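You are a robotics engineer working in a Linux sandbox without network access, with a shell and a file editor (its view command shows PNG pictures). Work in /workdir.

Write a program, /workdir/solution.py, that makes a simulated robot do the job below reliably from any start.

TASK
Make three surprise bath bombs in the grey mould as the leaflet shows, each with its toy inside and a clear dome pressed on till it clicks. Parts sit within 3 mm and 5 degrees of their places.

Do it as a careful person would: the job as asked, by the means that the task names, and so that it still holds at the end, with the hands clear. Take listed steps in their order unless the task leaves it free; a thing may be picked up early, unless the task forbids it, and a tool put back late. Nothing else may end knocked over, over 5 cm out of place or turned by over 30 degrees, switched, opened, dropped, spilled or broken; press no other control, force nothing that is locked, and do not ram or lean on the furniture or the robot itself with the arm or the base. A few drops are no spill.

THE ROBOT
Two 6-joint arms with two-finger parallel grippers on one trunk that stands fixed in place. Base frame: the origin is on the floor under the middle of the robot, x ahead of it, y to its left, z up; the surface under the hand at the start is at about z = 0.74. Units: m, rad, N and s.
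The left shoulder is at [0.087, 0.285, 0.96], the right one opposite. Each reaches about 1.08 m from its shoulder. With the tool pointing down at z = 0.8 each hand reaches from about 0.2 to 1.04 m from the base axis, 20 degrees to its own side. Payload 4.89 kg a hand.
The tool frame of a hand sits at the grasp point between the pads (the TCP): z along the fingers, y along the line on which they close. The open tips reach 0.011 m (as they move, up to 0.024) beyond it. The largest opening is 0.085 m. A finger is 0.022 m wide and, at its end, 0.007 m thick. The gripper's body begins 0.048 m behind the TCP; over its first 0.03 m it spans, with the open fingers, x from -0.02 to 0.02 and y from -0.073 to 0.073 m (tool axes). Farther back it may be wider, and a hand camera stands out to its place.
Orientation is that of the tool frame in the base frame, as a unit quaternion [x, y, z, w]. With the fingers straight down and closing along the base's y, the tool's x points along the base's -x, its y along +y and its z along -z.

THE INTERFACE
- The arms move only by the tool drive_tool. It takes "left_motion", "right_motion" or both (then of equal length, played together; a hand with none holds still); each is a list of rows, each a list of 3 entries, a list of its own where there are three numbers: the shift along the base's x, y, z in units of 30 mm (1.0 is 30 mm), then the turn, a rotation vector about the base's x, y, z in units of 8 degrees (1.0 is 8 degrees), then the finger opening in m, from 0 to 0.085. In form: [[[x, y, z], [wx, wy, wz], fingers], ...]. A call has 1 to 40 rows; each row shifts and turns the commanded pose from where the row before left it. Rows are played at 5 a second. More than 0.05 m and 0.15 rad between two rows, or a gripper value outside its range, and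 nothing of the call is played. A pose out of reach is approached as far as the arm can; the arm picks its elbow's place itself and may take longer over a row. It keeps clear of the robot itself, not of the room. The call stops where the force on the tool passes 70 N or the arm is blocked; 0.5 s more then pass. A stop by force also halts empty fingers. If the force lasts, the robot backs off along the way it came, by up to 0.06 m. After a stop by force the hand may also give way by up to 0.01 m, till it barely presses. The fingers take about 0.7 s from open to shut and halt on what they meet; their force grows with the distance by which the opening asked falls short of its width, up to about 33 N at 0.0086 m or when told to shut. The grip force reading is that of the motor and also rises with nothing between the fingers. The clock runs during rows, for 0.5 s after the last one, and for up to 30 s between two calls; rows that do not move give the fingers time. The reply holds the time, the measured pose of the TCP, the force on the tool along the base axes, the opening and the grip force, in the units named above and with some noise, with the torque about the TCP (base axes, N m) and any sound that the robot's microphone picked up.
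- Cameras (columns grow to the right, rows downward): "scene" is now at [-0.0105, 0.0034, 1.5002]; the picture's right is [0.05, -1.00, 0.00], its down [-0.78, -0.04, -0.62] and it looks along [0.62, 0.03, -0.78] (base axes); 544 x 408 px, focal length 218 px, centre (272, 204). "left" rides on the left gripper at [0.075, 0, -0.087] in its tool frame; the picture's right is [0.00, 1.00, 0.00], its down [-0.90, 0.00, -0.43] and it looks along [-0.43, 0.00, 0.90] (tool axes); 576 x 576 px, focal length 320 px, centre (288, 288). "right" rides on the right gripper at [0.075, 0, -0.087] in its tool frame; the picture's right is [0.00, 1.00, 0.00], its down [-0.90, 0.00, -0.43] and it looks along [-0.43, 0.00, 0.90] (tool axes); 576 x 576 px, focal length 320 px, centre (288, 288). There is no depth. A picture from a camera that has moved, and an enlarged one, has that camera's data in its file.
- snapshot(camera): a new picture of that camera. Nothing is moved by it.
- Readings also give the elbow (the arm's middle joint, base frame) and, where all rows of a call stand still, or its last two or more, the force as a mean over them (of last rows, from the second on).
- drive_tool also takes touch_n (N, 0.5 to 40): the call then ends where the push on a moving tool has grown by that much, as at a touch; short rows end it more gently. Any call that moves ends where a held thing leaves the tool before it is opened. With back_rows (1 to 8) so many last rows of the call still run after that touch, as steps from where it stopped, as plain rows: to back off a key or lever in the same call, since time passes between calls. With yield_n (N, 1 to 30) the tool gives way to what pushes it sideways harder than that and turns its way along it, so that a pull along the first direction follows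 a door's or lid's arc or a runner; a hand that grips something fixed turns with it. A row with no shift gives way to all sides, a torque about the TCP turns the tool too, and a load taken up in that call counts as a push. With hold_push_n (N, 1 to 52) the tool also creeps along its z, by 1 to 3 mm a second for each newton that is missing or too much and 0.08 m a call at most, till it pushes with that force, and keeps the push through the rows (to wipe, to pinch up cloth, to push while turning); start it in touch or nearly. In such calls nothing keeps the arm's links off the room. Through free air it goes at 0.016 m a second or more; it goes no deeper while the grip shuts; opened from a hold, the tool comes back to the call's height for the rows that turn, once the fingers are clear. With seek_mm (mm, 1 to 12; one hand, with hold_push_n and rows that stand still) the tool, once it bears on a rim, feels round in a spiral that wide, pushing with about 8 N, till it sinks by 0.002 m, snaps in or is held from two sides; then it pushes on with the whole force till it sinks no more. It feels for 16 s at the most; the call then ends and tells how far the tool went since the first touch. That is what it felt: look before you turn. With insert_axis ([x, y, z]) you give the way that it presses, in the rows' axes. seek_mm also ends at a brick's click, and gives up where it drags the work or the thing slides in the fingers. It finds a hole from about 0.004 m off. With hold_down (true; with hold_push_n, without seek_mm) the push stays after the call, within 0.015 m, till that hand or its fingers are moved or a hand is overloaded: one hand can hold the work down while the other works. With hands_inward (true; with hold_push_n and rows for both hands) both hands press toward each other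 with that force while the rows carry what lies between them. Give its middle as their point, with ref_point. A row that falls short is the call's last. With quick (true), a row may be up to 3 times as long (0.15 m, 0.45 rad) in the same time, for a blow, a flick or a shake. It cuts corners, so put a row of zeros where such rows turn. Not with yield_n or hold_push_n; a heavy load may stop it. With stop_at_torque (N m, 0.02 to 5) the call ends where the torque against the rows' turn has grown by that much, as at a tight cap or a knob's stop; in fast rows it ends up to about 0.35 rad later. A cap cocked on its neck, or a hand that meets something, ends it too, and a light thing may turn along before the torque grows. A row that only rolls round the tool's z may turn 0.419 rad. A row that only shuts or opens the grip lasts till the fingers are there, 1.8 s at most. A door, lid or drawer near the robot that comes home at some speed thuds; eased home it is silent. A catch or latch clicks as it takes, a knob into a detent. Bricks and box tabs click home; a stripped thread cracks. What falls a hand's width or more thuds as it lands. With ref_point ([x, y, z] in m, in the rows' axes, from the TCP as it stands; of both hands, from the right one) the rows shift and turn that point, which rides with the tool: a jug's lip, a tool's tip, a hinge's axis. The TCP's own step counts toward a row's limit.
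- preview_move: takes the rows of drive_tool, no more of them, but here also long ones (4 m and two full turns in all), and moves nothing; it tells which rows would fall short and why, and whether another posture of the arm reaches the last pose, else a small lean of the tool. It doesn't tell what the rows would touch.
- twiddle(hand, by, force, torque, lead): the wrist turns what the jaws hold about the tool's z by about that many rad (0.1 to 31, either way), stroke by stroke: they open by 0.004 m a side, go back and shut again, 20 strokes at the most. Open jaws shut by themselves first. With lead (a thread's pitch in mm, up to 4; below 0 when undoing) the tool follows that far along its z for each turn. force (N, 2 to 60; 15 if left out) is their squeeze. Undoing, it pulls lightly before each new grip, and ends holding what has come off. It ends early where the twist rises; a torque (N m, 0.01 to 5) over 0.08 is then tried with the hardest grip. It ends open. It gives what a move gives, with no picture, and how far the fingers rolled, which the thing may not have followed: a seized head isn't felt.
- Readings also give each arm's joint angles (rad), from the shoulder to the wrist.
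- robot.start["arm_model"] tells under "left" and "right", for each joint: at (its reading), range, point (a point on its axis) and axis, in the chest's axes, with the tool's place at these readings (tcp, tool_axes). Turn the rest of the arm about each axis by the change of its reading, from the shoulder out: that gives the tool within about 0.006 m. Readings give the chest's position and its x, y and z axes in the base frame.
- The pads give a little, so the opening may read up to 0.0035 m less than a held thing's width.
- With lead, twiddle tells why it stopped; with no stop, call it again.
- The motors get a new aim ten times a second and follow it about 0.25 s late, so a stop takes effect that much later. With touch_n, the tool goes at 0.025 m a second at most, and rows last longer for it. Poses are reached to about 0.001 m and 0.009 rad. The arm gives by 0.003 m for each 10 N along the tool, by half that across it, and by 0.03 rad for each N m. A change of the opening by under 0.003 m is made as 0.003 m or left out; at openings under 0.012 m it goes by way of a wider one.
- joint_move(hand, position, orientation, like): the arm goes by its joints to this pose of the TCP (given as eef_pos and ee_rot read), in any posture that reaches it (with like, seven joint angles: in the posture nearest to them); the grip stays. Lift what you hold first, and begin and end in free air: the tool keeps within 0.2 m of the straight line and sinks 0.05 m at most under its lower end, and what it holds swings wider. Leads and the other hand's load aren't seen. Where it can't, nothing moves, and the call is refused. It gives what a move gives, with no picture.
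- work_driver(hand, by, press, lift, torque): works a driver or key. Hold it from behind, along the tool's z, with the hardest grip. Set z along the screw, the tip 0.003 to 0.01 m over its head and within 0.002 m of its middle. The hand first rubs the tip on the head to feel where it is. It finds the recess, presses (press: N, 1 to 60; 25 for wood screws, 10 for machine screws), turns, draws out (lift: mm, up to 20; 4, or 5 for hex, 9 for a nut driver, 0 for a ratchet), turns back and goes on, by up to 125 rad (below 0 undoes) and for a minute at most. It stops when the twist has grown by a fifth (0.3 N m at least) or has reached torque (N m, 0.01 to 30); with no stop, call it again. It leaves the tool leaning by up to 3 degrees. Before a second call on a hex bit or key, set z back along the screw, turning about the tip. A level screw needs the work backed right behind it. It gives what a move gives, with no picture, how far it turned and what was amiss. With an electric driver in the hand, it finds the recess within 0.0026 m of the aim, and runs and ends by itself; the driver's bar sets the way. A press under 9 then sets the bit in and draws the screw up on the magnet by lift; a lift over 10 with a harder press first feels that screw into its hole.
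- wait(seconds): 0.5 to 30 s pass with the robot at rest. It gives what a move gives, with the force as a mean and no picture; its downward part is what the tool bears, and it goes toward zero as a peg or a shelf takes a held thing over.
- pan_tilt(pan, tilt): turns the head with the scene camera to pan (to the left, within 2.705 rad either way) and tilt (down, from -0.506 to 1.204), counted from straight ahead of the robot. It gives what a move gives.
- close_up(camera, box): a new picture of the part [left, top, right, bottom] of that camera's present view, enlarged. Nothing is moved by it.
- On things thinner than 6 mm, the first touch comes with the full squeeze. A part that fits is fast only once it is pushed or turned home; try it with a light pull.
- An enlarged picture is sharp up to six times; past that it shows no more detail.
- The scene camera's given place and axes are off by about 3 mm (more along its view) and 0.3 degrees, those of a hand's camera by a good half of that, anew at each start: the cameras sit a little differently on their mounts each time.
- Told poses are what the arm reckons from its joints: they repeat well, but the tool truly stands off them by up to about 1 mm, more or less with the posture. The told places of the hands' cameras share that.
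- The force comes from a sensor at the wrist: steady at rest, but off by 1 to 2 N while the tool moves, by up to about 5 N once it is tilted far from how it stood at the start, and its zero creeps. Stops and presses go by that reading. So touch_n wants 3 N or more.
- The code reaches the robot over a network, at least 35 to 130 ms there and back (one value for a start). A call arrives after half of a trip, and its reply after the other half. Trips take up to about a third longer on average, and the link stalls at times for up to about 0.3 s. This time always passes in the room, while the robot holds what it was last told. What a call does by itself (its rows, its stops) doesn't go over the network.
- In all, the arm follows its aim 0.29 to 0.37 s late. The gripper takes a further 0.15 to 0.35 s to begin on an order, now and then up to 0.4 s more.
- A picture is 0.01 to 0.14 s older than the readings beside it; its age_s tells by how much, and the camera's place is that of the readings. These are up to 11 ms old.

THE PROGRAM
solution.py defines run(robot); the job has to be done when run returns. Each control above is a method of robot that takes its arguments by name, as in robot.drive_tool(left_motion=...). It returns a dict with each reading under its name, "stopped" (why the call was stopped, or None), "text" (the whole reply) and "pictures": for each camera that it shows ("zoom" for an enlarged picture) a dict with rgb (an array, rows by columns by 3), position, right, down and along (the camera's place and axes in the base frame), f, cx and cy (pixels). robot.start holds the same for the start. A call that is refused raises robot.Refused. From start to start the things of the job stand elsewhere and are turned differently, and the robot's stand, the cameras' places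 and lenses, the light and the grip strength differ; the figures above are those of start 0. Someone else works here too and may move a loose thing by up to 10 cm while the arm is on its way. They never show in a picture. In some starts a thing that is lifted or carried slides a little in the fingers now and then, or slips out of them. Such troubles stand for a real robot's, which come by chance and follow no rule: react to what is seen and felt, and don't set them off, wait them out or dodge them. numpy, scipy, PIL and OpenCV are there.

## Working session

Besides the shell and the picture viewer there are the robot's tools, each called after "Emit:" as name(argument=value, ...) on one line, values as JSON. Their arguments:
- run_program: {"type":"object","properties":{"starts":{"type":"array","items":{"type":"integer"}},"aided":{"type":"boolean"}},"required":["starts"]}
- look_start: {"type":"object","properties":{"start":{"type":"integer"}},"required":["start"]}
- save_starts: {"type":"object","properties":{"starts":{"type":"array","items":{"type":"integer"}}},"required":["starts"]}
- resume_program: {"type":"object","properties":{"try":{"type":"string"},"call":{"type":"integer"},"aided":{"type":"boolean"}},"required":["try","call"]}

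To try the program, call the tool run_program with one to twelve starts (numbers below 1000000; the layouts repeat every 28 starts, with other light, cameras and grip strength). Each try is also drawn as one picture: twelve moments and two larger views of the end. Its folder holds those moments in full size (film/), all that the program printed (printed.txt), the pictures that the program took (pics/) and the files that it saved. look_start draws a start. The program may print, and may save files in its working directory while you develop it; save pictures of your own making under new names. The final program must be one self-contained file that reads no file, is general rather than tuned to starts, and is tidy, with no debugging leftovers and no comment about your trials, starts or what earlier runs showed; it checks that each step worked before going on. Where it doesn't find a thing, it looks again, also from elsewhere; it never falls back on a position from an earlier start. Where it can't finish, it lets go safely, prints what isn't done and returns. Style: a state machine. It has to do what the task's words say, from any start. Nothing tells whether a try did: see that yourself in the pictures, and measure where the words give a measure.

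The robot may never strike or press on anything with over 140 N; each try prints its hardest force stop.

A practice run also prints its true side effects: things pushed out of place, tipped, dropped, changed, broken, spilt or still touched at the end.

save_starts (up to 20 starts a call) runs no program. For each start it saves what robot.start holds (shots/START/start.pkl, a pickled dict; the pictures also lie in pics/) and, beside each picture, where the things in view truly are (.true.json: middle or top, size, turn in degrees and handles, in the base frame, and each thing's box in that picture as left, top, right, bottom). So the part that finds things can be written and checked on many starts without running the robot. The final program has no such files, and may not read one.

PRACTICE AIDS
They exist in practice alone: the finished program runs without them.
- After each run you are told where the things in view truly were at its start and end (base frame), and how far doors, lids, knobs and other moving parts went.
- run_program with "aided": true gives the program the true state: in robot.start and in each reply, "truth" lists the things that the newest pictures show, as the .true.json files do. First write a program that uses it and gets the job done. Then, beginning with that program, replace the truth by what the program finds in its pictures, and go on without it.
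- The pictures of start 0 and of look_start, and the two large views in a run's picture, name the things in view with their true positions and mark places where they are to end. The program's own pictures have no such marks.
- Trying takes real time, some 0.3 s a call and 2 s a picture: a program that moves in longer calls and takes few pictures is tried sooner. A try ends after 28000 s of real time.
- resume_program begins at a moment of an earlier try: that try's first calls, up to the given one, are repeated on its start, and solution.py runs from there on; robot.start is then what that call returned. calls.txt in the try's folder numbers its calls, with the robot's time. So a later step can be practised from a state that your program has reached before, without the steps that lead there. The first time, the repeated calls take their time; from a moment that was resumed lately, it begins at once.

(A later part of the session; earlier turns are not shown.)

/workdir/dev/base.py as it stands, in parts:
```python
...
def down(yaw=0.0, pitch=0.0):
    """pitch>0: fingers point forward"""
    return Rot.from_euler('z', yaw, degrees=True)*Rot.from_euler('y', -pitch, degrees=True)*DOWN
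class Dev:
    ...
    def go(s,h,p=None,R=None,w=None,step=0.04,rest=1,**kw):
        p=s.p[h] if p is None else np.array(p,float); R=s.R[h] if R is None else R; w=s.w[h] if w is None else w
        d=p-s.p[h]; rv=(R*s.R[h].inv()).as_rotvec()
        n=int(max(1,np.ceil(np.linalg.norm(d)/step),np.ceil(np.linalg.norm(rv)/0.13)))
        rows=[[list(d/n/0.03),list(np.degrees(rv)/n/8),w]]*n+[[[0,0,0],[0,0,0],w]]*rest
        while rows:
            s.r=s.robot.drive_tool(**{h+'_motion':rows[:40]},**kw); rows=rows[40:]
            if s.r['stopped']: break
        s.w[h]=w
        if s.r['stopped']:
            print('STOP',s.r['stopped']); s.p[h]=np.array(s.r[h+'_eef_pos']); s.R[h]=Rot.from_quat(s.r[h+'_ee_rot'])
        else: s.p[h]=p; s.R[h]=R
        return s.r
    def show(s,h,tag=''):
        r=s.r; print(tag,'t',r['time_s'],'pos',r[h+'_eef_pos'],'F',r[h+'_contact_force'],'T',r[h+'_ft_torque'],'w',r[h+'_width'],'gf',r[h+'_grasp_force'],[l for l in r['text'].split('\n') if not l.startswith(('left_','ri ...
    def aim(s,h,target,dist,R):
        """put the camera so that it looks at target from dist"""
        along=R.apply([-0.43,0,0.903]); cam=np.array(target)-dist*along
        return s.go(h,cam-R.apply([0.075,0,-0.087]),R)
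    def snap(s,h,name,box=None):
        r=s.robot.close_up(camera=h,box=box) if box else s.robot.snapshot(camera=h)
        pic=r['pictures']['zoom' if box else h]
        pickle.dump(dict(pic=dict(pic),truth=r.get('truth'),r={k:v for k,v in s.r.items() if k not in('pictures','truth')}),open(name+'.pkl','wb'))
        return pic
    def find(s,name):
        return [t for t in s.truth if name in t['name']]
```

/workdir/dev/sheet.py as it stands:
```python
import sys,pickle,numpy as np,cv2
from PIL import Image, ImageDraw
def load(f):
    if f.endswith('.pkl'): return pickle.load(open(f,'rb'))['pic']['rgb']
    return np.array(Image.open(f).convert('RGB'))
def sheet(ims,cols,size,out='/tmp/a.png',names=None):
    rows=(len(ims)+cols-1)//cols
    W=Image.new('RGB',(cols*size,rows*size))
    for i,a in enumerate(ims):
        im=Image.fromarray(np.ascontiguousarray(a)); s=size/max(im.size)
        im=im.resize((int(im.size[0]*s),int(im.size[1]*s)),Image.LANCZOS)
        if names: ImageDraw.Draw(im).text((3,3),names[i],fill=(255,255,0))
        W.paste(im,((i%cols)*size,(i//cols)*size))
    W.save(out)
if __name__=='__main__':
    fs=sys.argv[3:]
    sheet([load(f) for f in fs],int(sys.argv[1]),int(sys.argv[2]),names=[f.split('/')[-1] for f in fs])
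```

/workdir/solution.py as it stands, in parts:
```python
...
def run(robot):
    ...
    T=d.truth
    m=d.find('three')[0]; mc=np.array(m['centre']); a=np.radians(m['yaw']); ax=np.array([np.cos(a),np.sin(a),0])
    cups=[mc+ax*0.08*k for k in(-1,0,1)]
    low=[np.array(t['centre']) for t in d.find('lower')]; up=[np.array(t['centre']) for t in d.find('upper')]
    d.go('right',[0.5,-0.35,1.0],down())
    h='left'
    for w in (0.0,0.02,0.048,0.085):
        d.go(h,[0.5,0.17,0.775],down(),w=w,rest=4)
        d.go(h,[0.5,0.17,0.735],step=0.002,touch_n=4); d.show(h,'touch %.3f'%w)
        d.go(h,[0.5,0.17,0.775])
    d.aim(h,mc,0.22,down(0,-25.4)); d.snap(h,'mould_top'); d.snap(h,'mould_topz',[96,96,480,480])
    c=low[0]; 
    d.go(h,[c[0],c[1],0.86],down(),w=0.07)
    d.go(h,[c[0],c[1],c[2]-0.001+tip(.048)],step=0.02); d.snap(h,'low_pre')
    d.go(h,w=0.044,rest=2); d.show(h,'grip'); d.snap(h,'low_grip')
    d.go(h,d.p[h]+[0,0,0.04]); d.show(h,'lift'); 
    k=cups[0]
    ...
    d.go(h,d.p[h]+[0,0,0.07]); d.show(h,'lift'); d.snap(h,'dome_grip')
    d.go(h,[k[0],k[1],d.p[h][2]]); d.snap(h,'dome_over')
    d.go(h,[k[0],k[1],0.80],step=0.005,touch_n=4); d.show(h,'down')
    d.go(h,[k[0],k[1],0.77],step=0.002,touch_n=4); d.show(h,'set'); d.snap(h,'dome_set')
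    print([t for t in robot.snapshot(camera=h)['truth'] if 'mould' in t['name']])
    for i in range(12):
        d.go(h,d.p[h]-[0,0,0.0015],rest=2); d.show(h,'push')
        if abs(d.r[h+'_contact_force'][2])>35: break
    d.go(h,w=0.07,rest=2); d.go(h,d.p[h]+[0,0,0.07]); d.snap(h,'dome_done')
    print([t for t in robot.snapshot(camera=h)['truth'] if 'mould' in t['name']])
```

Emit:
run_program(starts=[8], aided=true)

```text
start 8: the program ran to its end; ended at 112 s after 92 calls; force stops 0; side effects: none; picture: runs/004_start8/film.png
truly, at the start (base frame, m): three cup mould middle [0.527, 0.053, 0.749], turned -98.0 degrees; lower shell middle [0.51, 0.266, 0.761], turned -94.0 degrees; tiny toy duck middle [0.457, -0.343, 0.75], turned 69.0 degrees; upper shell middle [0.585, 0.349, 0.759], turned -30.0 degrees; lower shell middle [0.503, 0.433, 0.761], turned -180.0 degrees; tiny toy fish middle [0.479, -0.234, 0.758], turned 138.0 degrees; upper shell middle [0.6, 0.259, 0.759], turned -94.0 degrees; lower shell middle [0.516, 0.351, 0.761], turned -94.0 degrees; tiny toy frog middle [0.455, -0.121, 0.75], turned -99.0 degrees; upper shell middle [0.583, 0.431, 0.759], turned 111.0 degrees; mould dome middle [0.525, -0.142, 0.773], turned -11.0 degrees; mould dome middle [0.61, -0.255, 0.773], turned -90.0 degrees; mould dome middle [0.594, -0.337, 0.773], turned -177.0 degrees; shell board middle [0.561, 0.347, 0.744], turned -94.0 degrees; toy and dome board middle [0.57, -0.255, 0.744], turned -90.0 degrees; measuring jug middle [0.765, -0.375, 0.812], turned -90.0 degrees
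truly, at the end (base frame, m): three cup mould middle [0.527, 0.053, 0.749], turned -98.0 degrees; lower shell middle [0.543, 0.132, 0.761], turned -98.0 degrees; upper shell middle [0.585, 0.349, 0.759], turned -30.0 degrees; lower shell middle [0.503, 0.433, 0.761], turned -180.0 degrees; upper shell middle [0.542, 0.131, 0.783], turned -93.0 degrees; lower shell middle [0.516, 0.351, 0.761], turned -94.0 degrees; upper shell middle [0.583, 0.431, 0.759], turned 111.0 degrees; mould dome middle [0.525, -0.142, 0.773], turned -11.0 degrees; mould dome middle [0.544, 0.131, 0.778], turned -93.0 degrees; shell board middle [0.561, 0.347, 0.744], turned -94.0 degrees; leaflet middle [0.782, 0.04, 0.873], turned -90.0 degrees; toy and dome board middle [0.57, -0.255, 0.744], turned -90.0 degrees; kitchen scale middle [0.803, 0.495, 0.749], turned -90.0 degrees
truly, parts that move: kitchen scale tare button slides from 0 (shut) to 2 (open) mm: -0 at the start, -0 to -0 on the way, -0 at the end
0, 'tilt': 0, 'foot_top_z': [0.74, 0.757]}, {'name': 'mould dome', 'centre': [0.538, 0.132, 0.797], 'size': [0.057, 0.057, 0.051], 'yaw': -90.0, 'tilt': 0, 'foot_top_z': [0.771, 0.823]}]
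push t 94.3 pos [0.5374, 0.132, 0.8033] F [-0.2, 0.1, 2.5] T [-0.01, -0.06, 0.01] w 0.0544 gf 12.7 ["right joints allow a turn about the tool's z of: [2.269, -3.665]"]
push t 95.6 pos [0.5376, 0.1321, 0.8031] F [-0.9, -0.4, 6.3] T [-0.07, -0.1, 0.0] w 0.0544 gf 13.5 ["right joints allow a turn about the tool's z of: [2.269, -3.665]"]
push t 96.8 pos [0.5379, 0.1324, 0.8029] F [-1.3, -0.6, 8.9] T [-0.11, -0.08, 0.0] w 0.0548 gf 13.8 ["right joints allow a turn about the tool's z of: [2.269, -3.665]"]
push t 98.1 pos [0.5376, 0.1323, 0.8022] F [-1.1, 1.5, 8.8] T [-0.13, -0.06, 0.02] w 0.0544 gf 13.2 ["right joints allow a turn about the tool's z of: [2.269, -3.665]"]
push t 99.4 pos [0.5371, 0.1326, 0.7977] F [-0.3, 0.1, 4.4] T [-0.06, -0.12, 0.0] w 0.0555 gf 14.8 ["right joints allow a turn about the tool's z of: [2.269, -3.665]"]
push t 100.7 pos [0.5378, 0.1325, 0.7973] F [0.1, -0.1, 5.3] T [-0.09, -0.12, 0.01] w 0.0562 gf 19.3 ["right joints allow a turn about the tool's z of: [2.269, -3.665]"]
push t 101.9 pos [0.5378, 0.1323, 0.7968] F [0.9, 0.9, 6.6] T [0.04, -0.19, 0.03] w 0.0562 gf 18.2 ["right joints allow a turn about the tool's z of: [2.269, -3.665]"]
push t 103.2 pos [0.5372, 0.1323, 0.7914] F [0.0, 0.5, -0.2] T [-0.06, -0.01, 0.01] w 0.0562 gf 18.6 ["right joints allow a turn about the tool's z of: [2.269, -3.665]"]
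push t 104.5 pos [0.537, 0.1323, 0.7898] F [0.5, 0.2, -0.3] T [-0.05, -0.01, 0.02] w 0.0562 gf 18.8 ["right joints allow a turn about the tool's z of: [2.269, -3.665]"]
push t 105.8 pos [0.5372, 0.1323, 0.7887] F [0.8, -0.2, 0.1] T [0.0, -0.03, 0.01] w 0.0562 gf 18.6 ["right joints allow a turn about the tool's z of: [2.269, -3.665]"]
push t 107.1 pos [0.5376, 0.1319, 0.7871] F [1.4, -0.5, 1.8] T [0.03, -0.03, 0.0] w 0.0562 gf 18.9 ["right joints allow a turn about the tool's z of: [2.269, -3.665]"]
push t 108.3 pos [0.5377, 0.1319, 0.787] F [0.6, -0.7, 5.0] T [-0.05, 0.07, 0.01] w 0.0562 gf 18.7 ["right joints allow a turn about the tool's z of: [2.269, -3.665]"]
[{'name': 'three cup mould', 'centre': [0.527, 0.053, 0.749], 'size': [0.25, 0.092, 0.018], 'yaw': -98.0, 'tilt': 0, 'foot_top_z': [0.74, 0.757]}, {'name': 'mould dome', 'centre': [0.544, 0.131, 0.778], 'size': [0.057, 0.057, 0.051], 'yaw': -93.0, 'tilt': 0, 'foot_top_z': [0.753, 0.804]}]
```

```bash
cd /workdir/runs/004_start8; sed -e "s/\[\"[a-z]* joints allow.*\]\"\]//; s/'size': \[[^]]*\], //g" printed.txt | cut -c1-600 | head -28; python3 - <<'EOF'
import sys; sys.path.insert(0,'/workdir/dev')
from sheet import *
fs='mould_top low_pre low_grip low_over low_done toy_grip toy_set toy_done up_grip up_over dome_grip dome_over'.split()
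sheet([load(f+'.pkl') for f in fs],4,440,names=fs)
EOF
```

```text
STOP stopped in row 3 (left hand): the force on the tool changed by as much as was asked; the commanded pose now lies on the row's line, as far along as the tool got
touch 0.000 t 6.3 pos [0.4992, 0.17, 0.775] F [0.5, 0.3, -0.1] T [-0.05, 0.06, 0.0] w 0.0 gf 27.3 ["left joints allow a turn about the tool's z of: [3.316, -2.793]", "stopped in row 3 (left hand): the force on the tool changed by as much as was asked; the commanded pose now lies on the row's line, as far along as the tool got"]
STOP stopped in row 3 (left hand): the force on the tool changed by as much as was asked; the commanded pose now lies on the row's line, as far along as the tool got
touch 0.020 t 10.1 pos [0.5002, 0.1698, 0.7754] F [0.1, 0.2, -0.5] T [0.0, 0.0, 0.02] w 0.02 gf 0.0 ["left joints allow a turn about the tool's z of: [3.316, -2.793]", "stopped in row 3 (left hand): the force on the tool changed by as much as was asked; the commanded pose now lies on the row's line, as far along as the tool got"]
STOP stopped in row 3 (left hand): the force on the tool changed by as much as was asked; the commanded pose now lies on the row's line, as far along as the tool got
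touch 0.048 t 14.1 pos [0.5004, 0.1701, 0.7725] F [0.7, 0.1, 0.7] T [-0.02, 0.06, 0.01] w 0.0481 gf 0.1 ["left joints allow a turn about the tool's z of: [3.316, -2.793]", "stopped in row 3 (left hand): the force on the tool changed by as much as was asked; the commanded pose now lies on the row's line, as far along as the tool got"]
STOP stopped in row 10 (left hand): the force on the tool changed by as much as was asked; the commanded pose now lies on the row's line, as far along as the tool got
touch 0.085 t 19.3 pos [0.4997, 0.1695, 0.7624] F [-0.2, -0.1, 1.4] T [0.01, 0.0, -0.02] w 0.0851 gf 0.5 ["left joints allow a turn about the tool's z of: [3.316, -2.793]", "stopped in row 10 (left hand): the force on the tool changed by as much as was asked; the commanded pose now lies on the row's line, as far along as the tool got"]
grip t 28.0 pos [0.51, 0.2662, 0.7813] F [0.0, 0.6, 0.2] T [-0.07, 0.01, 0.01] w 0.0477 gf 18.1 
lift t 29.3 pos [0.5098, 0.266, 0.8211] F [0.8, -0.3, -1.1] T [0.04, 0.09, -0.02] w 0.0477 gf 17.1 
STOP stopped in row 7 (left hand): the force on the tool changed by as much as was asked; the commanded pose now lies on the row's line, as far along as the tool got
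set t 34.1 pos [0.5381, 0.1322, 0.7873] F [0.0, 0.0, 0.1] T [0.0, 0.02, 0.02] w 0.0477 gf 17.6 ["left joints allow a turn about the tool's z of: [3.316, -2.618]", "stopped in row 7 (left hand): the force on the tool changed by as much as was asked; the commanded pose now lies on the row's line, as far along as the tool got"]
[{'name': 'lower shell', 'centre': [0.544, 0.131, 0.761], 'yaw': -98.0, 'tilt': 0, 'foot_top_z': [0.747, 0.775]}, {'name': 'lower shell', 'centre': [0.503, 0.433, 0.761], 'yaw': -180.0, 'tilt': 0, 'foot_top_z': [0.747, 0.775]}, {'name': 'lower shell', 'centre': [0.516, 0.351, 0.761], 'yaw': -94.0, 'tilt': 0, 'foot_top_z': [0.747, 0.775]}]
grip t 45.7 pos [0.4785, -0.2335, 0.7769] F [-0.4, 0.1, 0.4] T [-0.03, -0.06, 0.0] w 0.0163 gf 29.3 
lift t 47.0 pos [0.4786, -0.2333, 0.827] F [-0.3, 0.2, -0.3] T [-0.05, -0.04, -0.02] w 0.0163 gf 29.1 
STOP stopped in row 8 (right hand): the force on the tool changed by as much as was asked; the commanded pose now lies on the row's line, as far along as the tool got
set t 53.3 pos [0.5389, 0.1324, 0.7999] F [1.8, -0.1, 1.0] T [-0.05, -0.04, 0.01] w 0.0163 gf 29.0 ["right joints allow a turn about the tool's z of: [2.269, -3.665]", "stopped in row 8 (right hand): the force on the tool changed by as much as was asked; the commanded pose now lies on the row's line, as far along as the tool got"]
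[{'name': 'lower shell', 'centre': [0.543, 0.132, 0.761], 'yaw': -99.0, 'tilt': 0, 'foot_top_z': [0.747, 0.775]}, {'name': 'lower shell', 'centre': [0.503, 0.433, 0.761], 'yaw': -180.0, 'tilt': 0, 'foot_top_z': [0.747, 0.775]}, {'name': 'tiny toy fish', 'centre': [0.544, 0.133, 0.77], 'yaw': -160.0, 'tilt': 0, 'foot_top_z': [0.759, 0.78]}, {'name': 'lower shell', 'centre': [0.516, 0.351, 0.761], 'yaw': -94.0, 'tilt': 0, 'foot_top_z': [0.747, 0.775]}]
grip t 67.0 pos [0.5987, 0.2603, 0.7692] F [-0.2, -0.3, 0.2] T [0.06, -0.05, 0.03] w 0.0481 gf 19.2 
lift t 68.4 pos [0.5987, 0.2601, 0.8194] F [0.1, 0.0, -1.1] T [0.01, 0.01, -0.01] w 0.0481 gf 19.1 
STOP stopped in row 7 (left hand): the force on the tool changed by as much as was asked; the commanded pose now lies on the row's line, as far along as the tool got
set t 73.3 pos [0.5368, 0.1335, 0.7964] F [0.3, -0.6, -0.6] T [0.07, 0.05, 0.01] w 0.0481 gf 19.8 ["left joints allow a turn about the tool's z of: [3.316, -2.618]", "stopped in row 7 (left hand): the force on the tool changed by as much as was asked; the commanded pose now lies on the row's line, as far along as the tool got"]
[{'name': 'lower shell', 'centre': [0.543, 0.132, 0.761], 'yaw': -99.0, 'tilt': 0, 'foot_top_z': [0.747, 0.775]}, {'name': 'upper shell', 'centre': [0.585, 0.349, 0.759], 'yaw': -30.0, 'tilt': 0, 'foot_top_z': [0.747, 0.771]}, {'name': 'lower shell', 'centre': [0.503, 0.433, 0.761], 'yaw': -180.0, 'tilt': 0, 'foot_top_z': [0.747, 0.775]}, {'name': 'upper shell', 'centre': [0.536, 0.134, 0.786], 'yaw': -94.0, 'tilt': 8, 'foot_top_z': [0.77, 0.802]}, {'name': 'lower shell', 'centre': [0.516, 0.351, 0.761], 'yaw': -94.0, 'tilt': 0, 'foot_top_z': [0.747, 0.775]}, {'name': 'upper shell', 'centre': 
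grip t 84.4 pos [0.6091, -0.2548, 0.7795] F [0.1, -0.1, 0.2] T [0.02, 0.03, 0.01] w 0.0544 gf 12.7 
lift t 85.7 pos [0.6092, -0.2548, 0.85] F [-0.1, 0.0, -0.4] T [-0.02, -0.03, 0.01] w 0.0544 gf 13.1 
STOP stopped in row 11 (right hand): the force on the tool changed by as much as was asked; the commanded pose now lies on the row's line, as far along as the tool got
down t 91.7 pos [0.5371, 0.132, 0.8034] F [0.0, 0.2, 0.8] T [-0.02, 0.04, 0.0] w 0.0544 gf 13.0 ["right joints allow a turn about the tool's z of: [2.269, -3.665]", "stopped in row 11 (right hand): the force on the tool changed by as much as was asked; the commanded pose now lies on the row's line, as far along as the tool got"]
STOP stopped in row 3 (right hand): the force on the tool changed by as much as was asked; the commanded pose now lies on the row's line, as far along as the tool got
```

View /tmp/a.png

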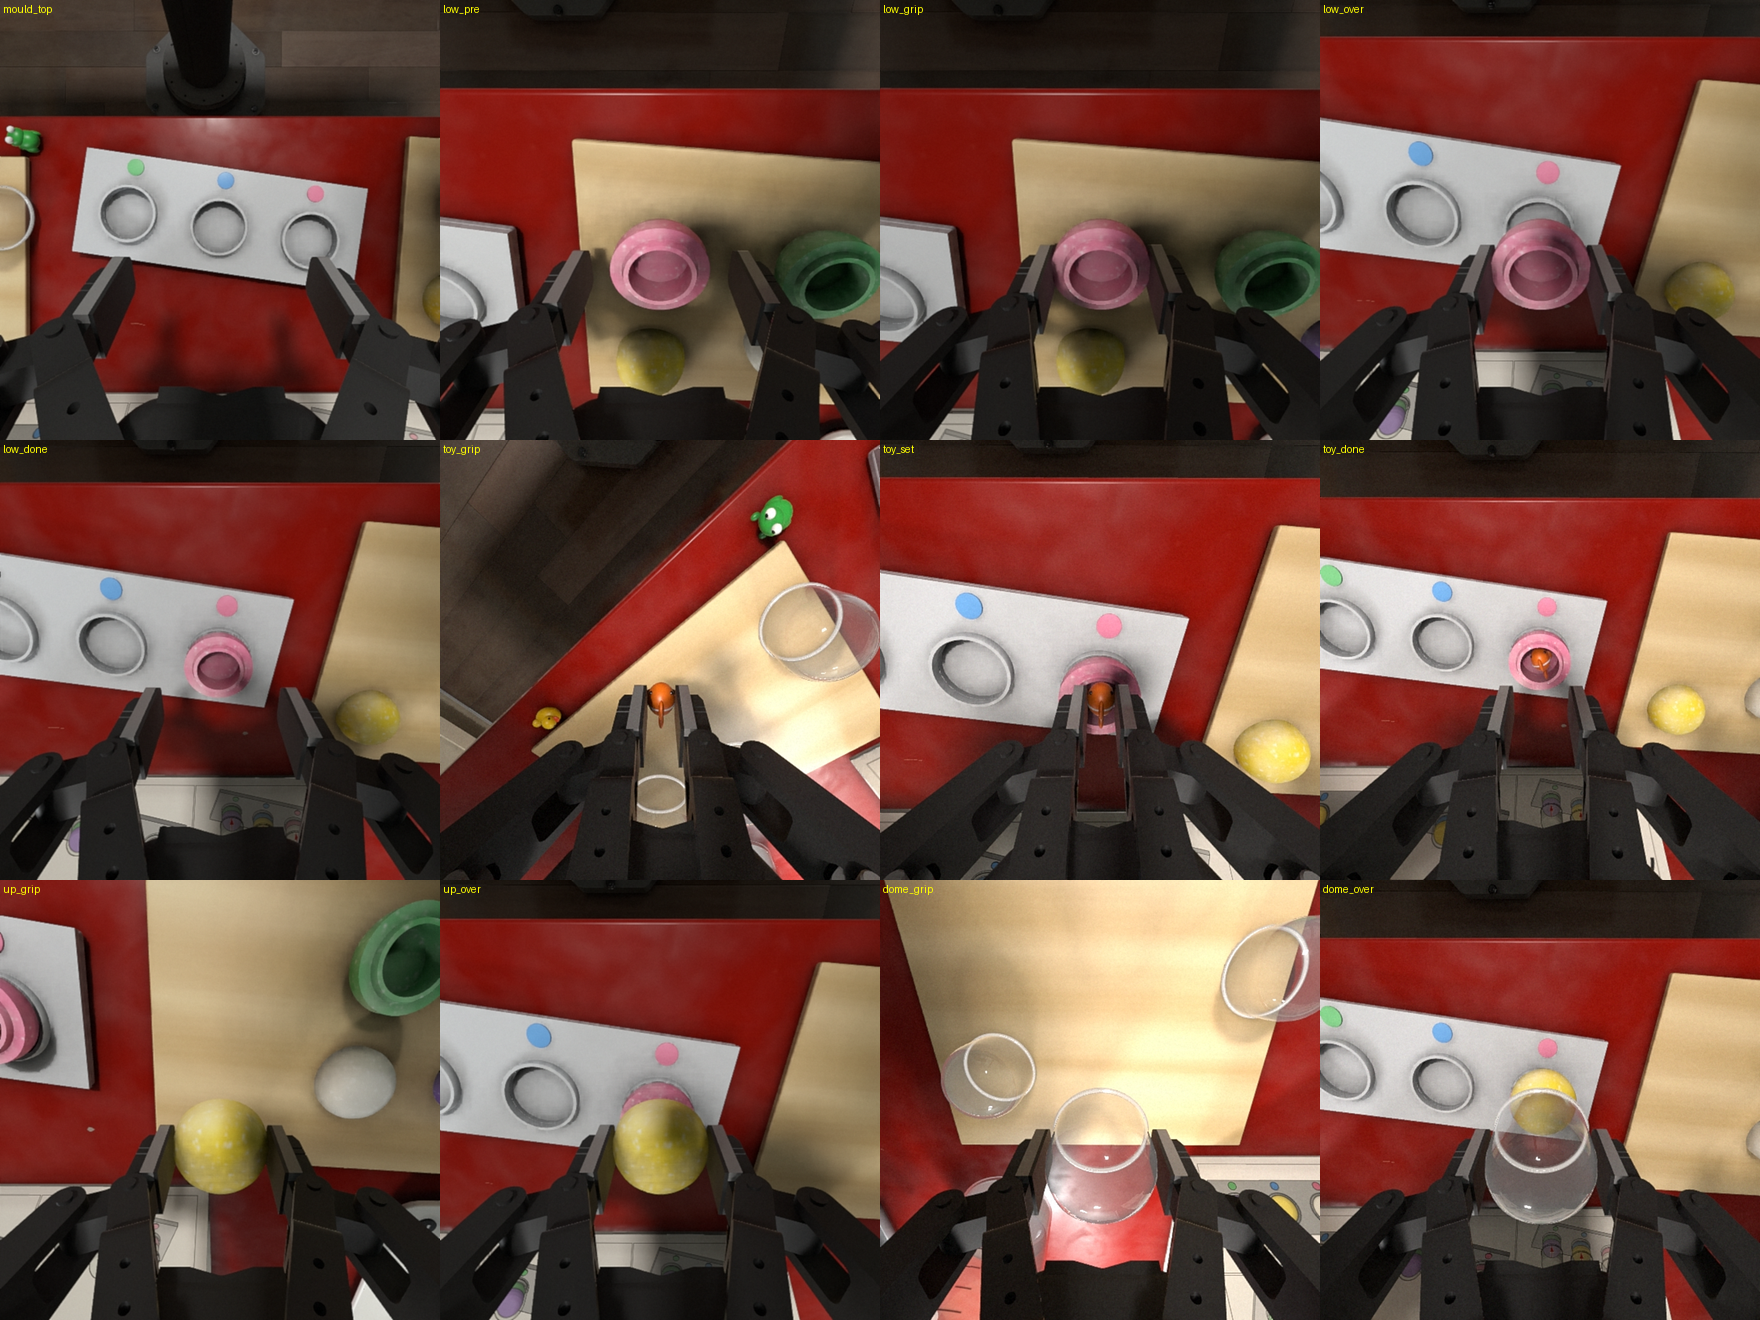

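```bash
cd /workdir; python3 - <<'EOF'
import pickle,numpy as np
from scipy.spatial.transform import Rotation as Rot
np.set_printoptions(precision=4,suppress=True)
for s in range(6):
    d=pickle.load(open(f'shots/{s}/start.pkl','rb'))
    for h in('left','right'):
        p=d['pictures'][h];R=Rot.from_quat(d[h+'_ee_rot'])
        print(s,h,R.inv().apply(p['position']-d[h+'_eef_pos']),R.inv().apply(p['along']),R.inv().apply(p['right']),end=' | ')
    print()
EOF
cat dev/base.py > solution.py; cat >> solution.py <<'EOF'
def run(robot):
    d=Dev(robot)
    d.go('left',[0.5,0.4,1.0],down())
    h='right'
    d.go(h,[0.5,-0.3,1.0],down())
    toys={t['name'].split()[-1]:t for t in robot.snapshot(camera='right')['truth']+d.truth if 'tiny' in t['name']}
    print(toys)
    for nm,t in toys.items():
        c=np.array(t['centre'])
        for i,(yaw,pitch) in enumerate([(0,-25.4),(-90,10),(-75,35),(-40,35),(0,35),(40,35),(75,35),(90,10)]):
            d.aim(h,c,0.23,down(yaw,pitch)); d.snap(h,'%s_%d'%(nm,i),[264,264,312,312])
        d.go(h,[0.5,-0.3,1.0],down())
    m=d.find('three')[0]; mc=np.array(m['centre'])
    d.go(h,[0.5,-0.35,1.0],down())
    h='left'
    for i,(yaw,pitch) in enumerate([(0,-25.4),(0,0),(0,25),(-45,0),(45,0)]):
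        d.aim(h,mc,0.24,down(yaw,pitch)); d.snap(h,'mould_%d'%i,[96,96,480,480])
    b=np.array(d.find('shell board')[0]['centre'])
    d.go(h,[mc[0],mc[1],0.95],down())
    for w in(0.085,0.07,0.05,0.03,0.015,0.0):
        d.go(h,[mc[0]-0.02,mc[1],0.82],down(),w=w,rest=3); d.snap(h,'fing_%d'%(w*1000),[120,240,456,576])
    for w in (0.0,0.02,0.048,0.06,0.085):
        d.go(h,[0.52,0.0,0.80],down(),w=w,rest=4)
        d.go(h,[0.52,0.0,0.77])
        d.go(h,[0.52,0.0,0.735],step=0.001,touch_n=4); d.show(h,'touch %.3f'%w)
        d.go(h,d.p[h]-[0,0,0.002],rest=3); d.show(h,'  more')
        d.go(h,[0.52,0.0,0.80])
EOF
```

```text
0 left [ 0.0753 -0.0008 -0.0873] [-0.4304 -0.0004  0.9027] [0.0003 1.     0.0005] | 0 right [ 0.0749  0.     -0.0874] [-0.4306  0.0001  0.9026] [0.0008 1.     0.0003] | 
1 left [ 0.0745 -0.0004 -0.0872] [-0.4283  0.0001  0.9036] [0.0012 1.     0.0004] | 1 right [ 0.0748 -0.0001 -0.0875] [-0.4282  0.0005  0.9037] [ 0.0004  1.     -0.0003] | 
2 left [ 0.074  -0.0008 -0.0872] [-0.4302 -0.0018  0.9027] [-0.001   1.      0.0016] | 2 right [ 0.0746  0.0002 -0.0873] [-0.4306 -0.0014  0.9026] [-0.0021  1.      0.0006] | 
3 left [ 0.0755  0.0005 -0.0873] [-0.4308  0.0009  0.9024] [ 0.0006  1.     -0.0006] | 3 right [ 0.0756  0.0005 -0.0874] [-0.4315 -0.0001  0.9021] [-0.0006  1.     -0.0001] | 
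4 left [ 0.0748  0.0007 -0.0873] [-0.4297 -0.0002  0.903 ] [0.0001 1.     0.0003] | 4 right [ 0.0754  0.0003 -0.0875] [-0.4283 -0.0001  0.9037] [0.0004 1.     0.0003] | 
5 left [ 0.0753 -0.0008 -0.0871] [-0.4311  0.0006  0.9023] [ 0.0004  1.     -0.0005] | 5 right [ 0.0747 -0.0001 -0.0875] [-0.4294 -0.0007  0.9032] [-0.0002  1.      0.0006] | 
```

Emit:
run_program(starts=[7], aided=true)

```text
start 7: the program ran to its end; ended at 138 s after 103 calls; force stops 0; side effects: none; picture: runs/005_start7/film.png
truly, at the start (base frame, m): three cup mould middle [0.673, -0.053, 0.749], turned 82.0 degrees; lower shell middle [0.576, 0.15, 0.761], turned -103.0 degrees; tiny toy duck middle [0.587, -0.361, 0.758], turned 134.0 degrees; upper shell middle [0.683, 0.22, 0.759], turned -19.0 degrees; lower shell middle [0.625, 0.32, 0.761], turned -90.0 degrees; tiny toy fish middle [0.603, -0.308, 0.758], turned 10.0 degrees; upper shell middle [0.715, 0.15, 0.759], turned -90.0 degrees; lower shell middle [0.592, 0.232, 0.761], turned 167.0 degrees; tiny toy frog middle [0.561, -0.284, 0.758], turned 114.0 degrees; upper shell middle [0.727, 0.306, 0.759], turned -144.0 degrees; mould dome middle [0.676, -0.243, 0.773], turned -39.0 degrees; mould dome middle [0.672, -0.341, 0.773], turned -51.0 degrees; mould dome middle [0.707, -0.444, 0.773], turned -171.0 degrees; shell board middle [0.67, 0.235, 0.744], turned -90.0 degrees; kitchen scale tare button middle [0.817, 0.34, 0.759], slid to -0.0 (shut 0.0, open 0.002); kitchen scale middle [0.903, 0.395, 0.749], turned -90.0 degrees
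truly, at the end (base frame, m): three cup mould middle [0.673, -0.053, 0.749], turned 82.0 degrees; lower shell middle [0.576, 0.15, 0.761], turned -103.0 degrees; tiny toy duck middle [0.587, -0.361, 0.758], turned 134.0 degrees; upper shell middle [0.683, 0.22, 0.759], turned -19.0 degrees; lower shell middle [0.625, 0.32, 0.761], turned -90.0 degrees; tiny toy fish middle [0.603, -0.308, 0.758], turned 10.0 degrees; upper shell middle [0.715, 0.15, 0.759], turned -90.0 degrees; lower shell middle [0.592, 0.232, 0.761], turned 167.0 degrees; tiny toy frog middle [0.561, -0.284, 0.758], turned 114.0 degrees; upper shell middle [0.727, 0.306, 0.759], turned -144.0 degrees; mould dome middle [0.676, -0.243, 0.773], turned -39.0 degrees; mould dome middle [0.672, -0.341, 0.773], turned -51.0 degrees; mould dome middle [0.707, -0.444, 0.773], turned -171.0 degrees; shell board middle [0.67, 0.235, 0.744], turned -90.0 degrees; toy and dome board middle [0.656, -0.354, 0.744], turned -92.0 degrees; leaflet middle [0.882, -0.06, 0.873], turned -90.0 degrees
truly, parts that move: kitchen scale tare button slides from 0 (shut) to 2 (open) mm: -0 at the start, -0 to -0 on the way, -0 at the end
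94, -0.0001, 0.764] F [0.1, 0.4, 1.1] T [-0.05, 0.04, 0.02] w 0.0201 gf 0.1 ["left joints allow a turn about the tool's z of: [3.491, -2.443]", "stopped in row 8 (left hand): the force on the tool changed by as much as was asked; the commanded pose now lies on the row's line, as far along as the tool got"]
  more t 108.5 pos [0.5194, -0.0001, 0.764] F [-1.2, 1.0, 5.5] T [-0.02, 0.02, 0.04] w 0.0201 gf 0.0 ["left joints allow a turn about the tool's z of: [3.491, -2.443]"]
STOP stopped in row 12 (left hand): the force on the tool changed by as much as was asked; the commanded pose now lies on the row's line, as far along as the tool got
touch 0.048 t 115.3 pos [0.5205, -0.0001, 0.7612] F [-0.6, 0.0, 1.6] T [0.01, -0.05, 0.0] w 0.0479 gf 0.2 ["left joints allow a turn about the tool's z of: [3.491, -2.443]", "stopped in row 12 (left hand): the force on the tool changed by as much as was asked; the commanded pose now lies on the row's line, as far along as the tool got"]
  more t 116.8 pos [0.5205, -0.0001, 0.7612] F [-1.6, 0.9, 5.1] T [-0.01, -0.04, 0.0] w 0.0479 gf 0.5 ["left joints allow a turn about the tool's z of: [3.491, -2.443]"]
STOP stopped in row 15 (left hand): the force on the tool changed by as much as was asked; the commanded pose now lies on the row's line, as far along as the tool got
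touch 0.060 t 124.4 pos [0.5201, -0.0001, 0.7588] F [-0.1, 0.2, 1.4] T [-0.01, 0.02, 0.02] w 0.06 gf 0.2 ["left joints allow a turn about the tool's z of: [3.491, -2.443]", "stopped in row 15 (left hand): the force on the tool changed by as much as was asked; the commanded pose now lies on the row's line, as far along as the tool got"]
  more t 126.0 pos [0.5201, -0.0002, 0.7587] F [-1.2, 0.7, 5.2] T [-0.02, -0.02, -0.01] w 0.06 gf 0.4 ["left joints allow a turn about the tool's z of: [3.491, -2.443]"]
STOP stopped in row 23 (left hand): the force on the tool changed by as much as was asked; the commanded pose now lies on the row's line, as far along as the tool got
touch 0.085 t 135.0 pos [0.5203, 0.0001, 0.7508] F [0.2, 0.3, 1.7] T [-0.04, 0.06, 0.03] w 0.0852 gf 0.4 ["left joints allow a turn about the tool's z of: [3.491, -2.443]", "stopped in row 23 (left hand): the force on the tool changed by as much as was asked; the commanded pose now lies on the row's line, as far along as the tool got"]
  more t 136.5 pos [0.5203, 0.0001, 0.7505] F [-0.7, 0.2, 4.3] T [0.12, 0.0, 0.05] w 0.0857 gf 1.9 ["left joints allow a turn about the tool's z of: [3.491, -2.443]"]
```

```bash
cd /workdir/runs/005_start7; python3 - <<'EOF'
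import sys; sys.path.insert(0,'/workdir/dev')
from sheet import *
fs=['%s_%d'%(n,i) for n in('duck','fish','frog') for i in range(8)]
sheet([load(f+'.pkl')[::-1,::-1][100:476,100:476] for f in fs],8,240,names=fs)
fs=['fing_%d'%w for w in(85,70,50,30,15,0)]
sheet([load(f+'.pkl') for f in fs],3,500,names=fs,out='/tmp/b.png')
p=pickle.load(open('duck_0.pkl','rb'))['pic']; print(p['f'],p['cx'],p['cy'])
EOF
```

```text
3837.0 288.0 288.0
```

View /tmp/a.png

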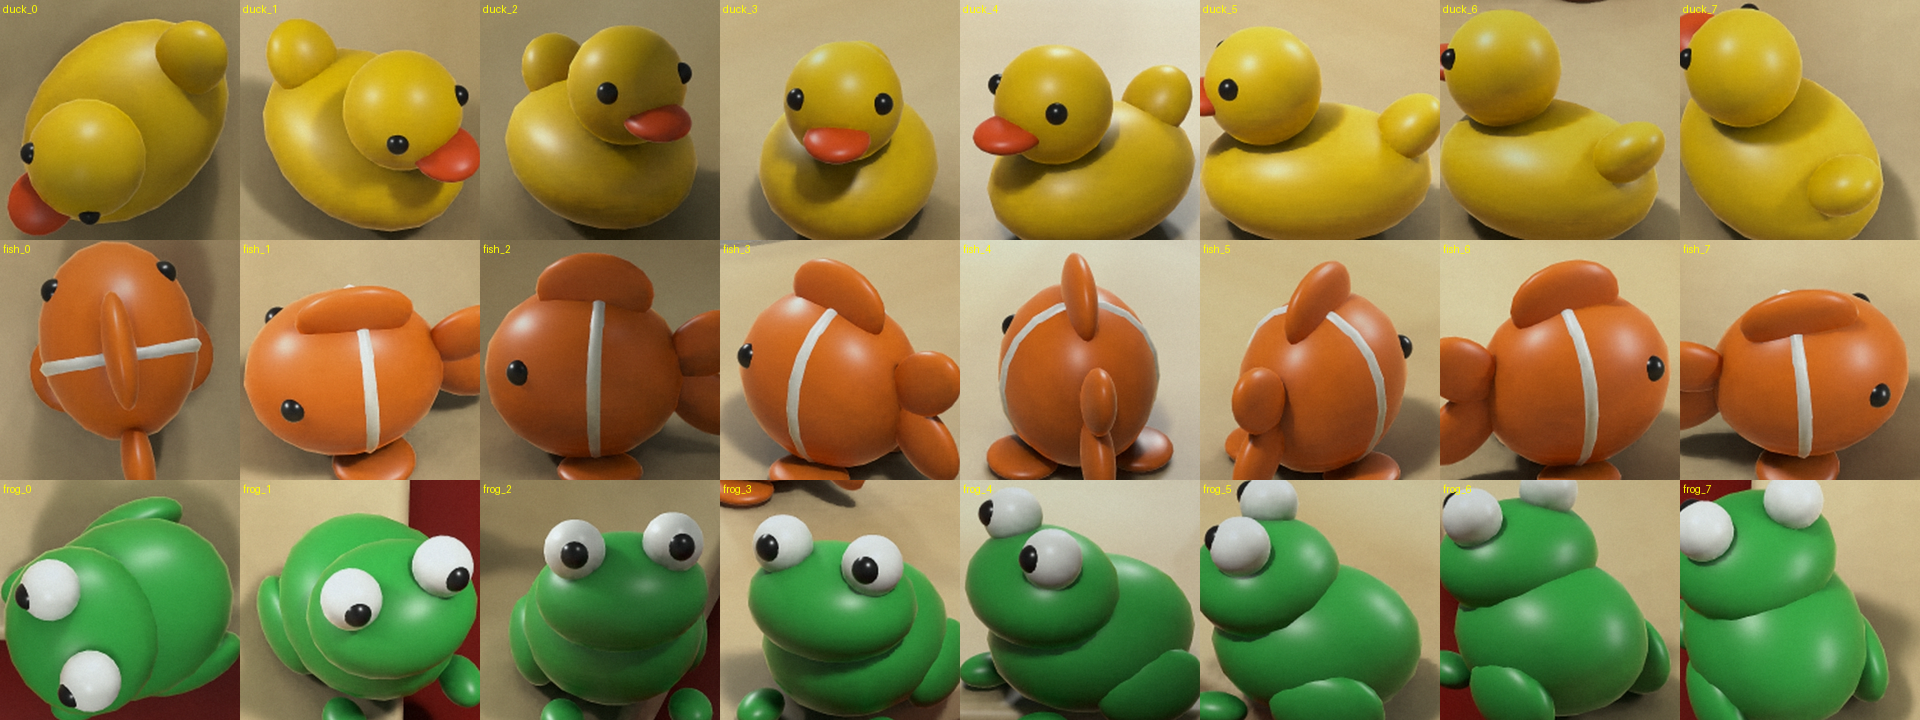

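View /tmp/b.png

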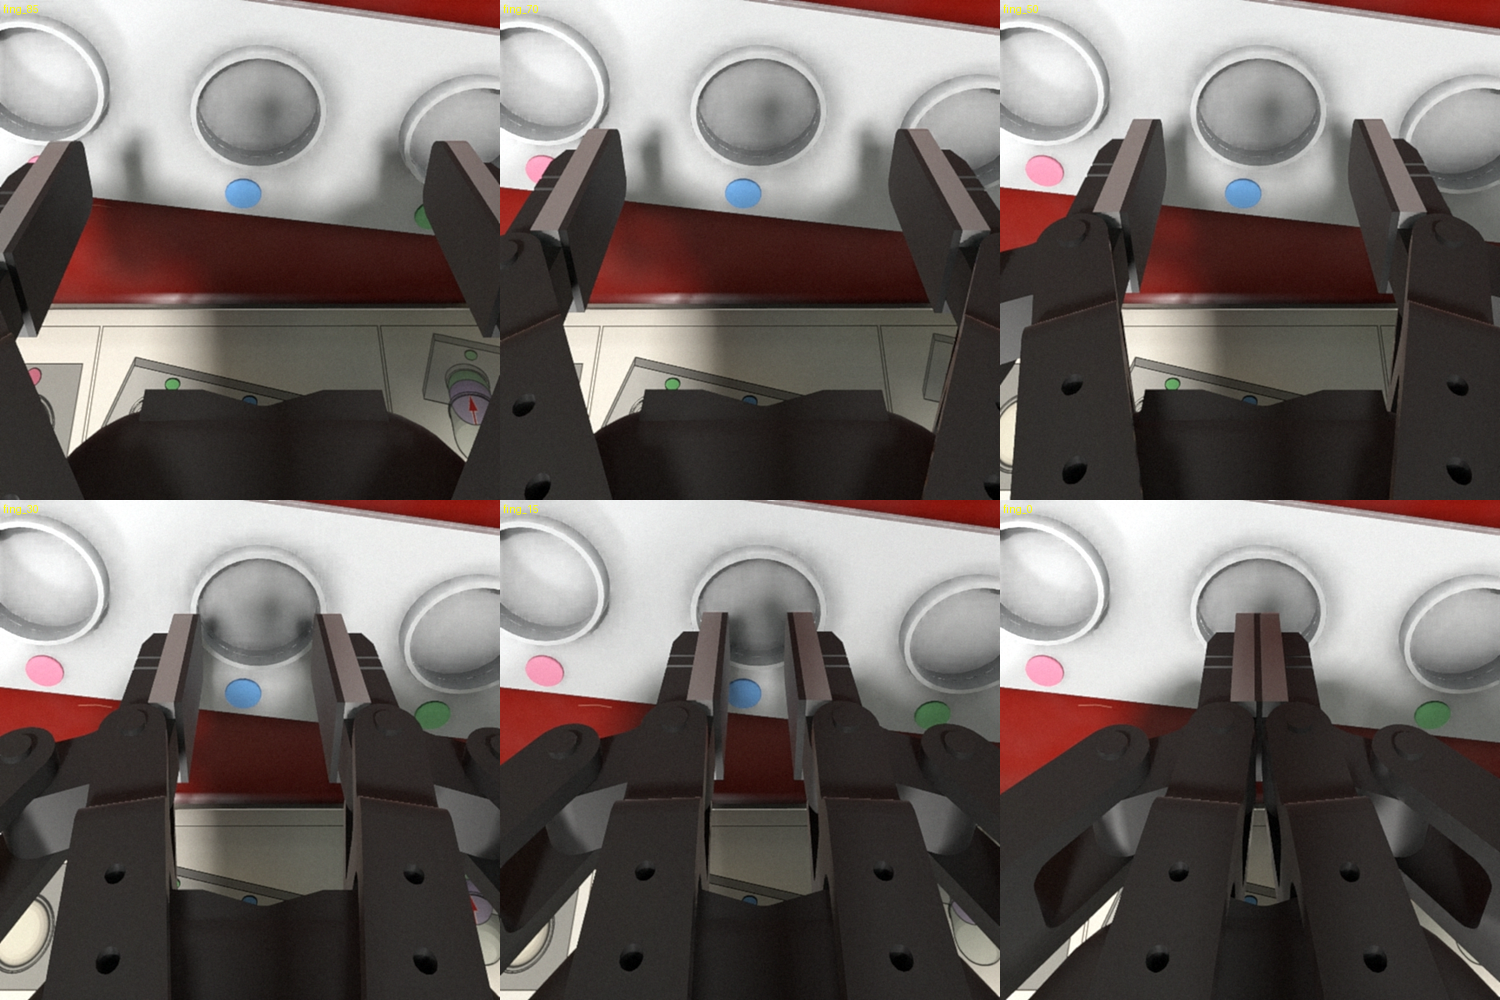

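```bash
cd /workdir; sed -i "s/\[l for l in r\['text'\].split('\\\\n') if not l.startswith((/[l[:60] for l in r['text'].split('\\\\n') if not l.startswith(('left joints','right joints',/; s/print('STOP',s.r\['stopped'\]); //" dev/base.py; cat >> dev/base.py <<'EOF'
def tip(w): return 0.011+(np.sqrt(57.15**2-(w*500-4.9)**2)-43.0)*0.001*0.94
def brief(T,*names):
    return '; '.join('%s %s y%d t%d'%(t['name'],t['centre'],t['yaw'],t['tilt']) for t in T if any(n in t['name'] for n in names))
EOF
cat dev/base.py > solution.py; cat >> solution.py <<'EOF'
def run(robot):
    d=Dev(robot)
    m=d.find('three')[0]; mc=np.array(m['centre']); a=np.radians(m['yaw']); ax=np.array([np.cos(a),np.sin(a),0]); ay=np.array([-np.sin(a),np.cos(a),0])
    cups=[mc+ax*0.08*k+ay*0.006 for k in(-1,0,1)]
    d.go('left',[0.5,0.4,1.0],down())
    h='right'
    d.go(h,[0.5,-0.3,1.0],down())
    for nm in ('duck','fish','frog'):
        t=d.find(nm)[0]; c=np.array(t['centre']); foot=c[2]-0.0105
        for turn in (0,90):
            yaw=(t['yaw']+turn+90)%180-90
            d.go(h,[c[0],c[1],0.83],down(yaw),w=0.036)
            out=[]
            for z in (0.002,0.006,0.010,0.013,0.015,0.017,0.019):
                d.go(h,[c[0],c[1],foot+z+tip(.02)],w=0.036,step=0.02)
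                d.go(h,w=0.008,rest=2); out.append((z,d.r[h+'_width']))
                d.go(h,w=0.036,rest=1)
            d.go(h,[c[0],c[1],0.83])
            tr=robot.snapshot(camera=h)['truth']
            print(nm,turn,yaw,out,brief(tr,nm))
            t=[x for x in tr if nm in x['name']][0]; c=np.array(t['centre'])
    k=cups[1]
    c=np.array(d.find('mould dome')[0]['centre'])
    d.go(h,[c[0],c[1],0.87],down(),w=0.075)
    d.go(h,[c[0],c[1],0.747+0.012+tip(.054)],step=0.02)
    d.go(h,w=0.045,rest=2); d.show(h,'grip'); 
    d.go(h,d.p[h]+[0,0,0.07]); 
    d.go(h,[k[0],k[1],d.p[h][2]]); 
    d.go(h,[k[0],k[1],0.80],step=0.02)
    d.go(h,[k[0],k[1],0.77],step=0.002,touch_n=4); d.show(h,'set'); 
    print(brief(robot.snapshot(camera=h)['truth'],'mould'))
    for i in range(14):
        d.go(h,d.p[h]-[0,0,0.0015],rest=2); d.show(h,'push')
        if abs(d.r[h+'_contact_force'][2])>35: break
    d.go(h,w=0.07,rest=2); d.go(h,d.p[h]+[0,0,0.07]); d.snap(h,'dome_done',[192,192,384,384])
    print(brief(robot.snapshot(camera=h)['truth'],'mould'))
EOF
```

```text
(no output)
```

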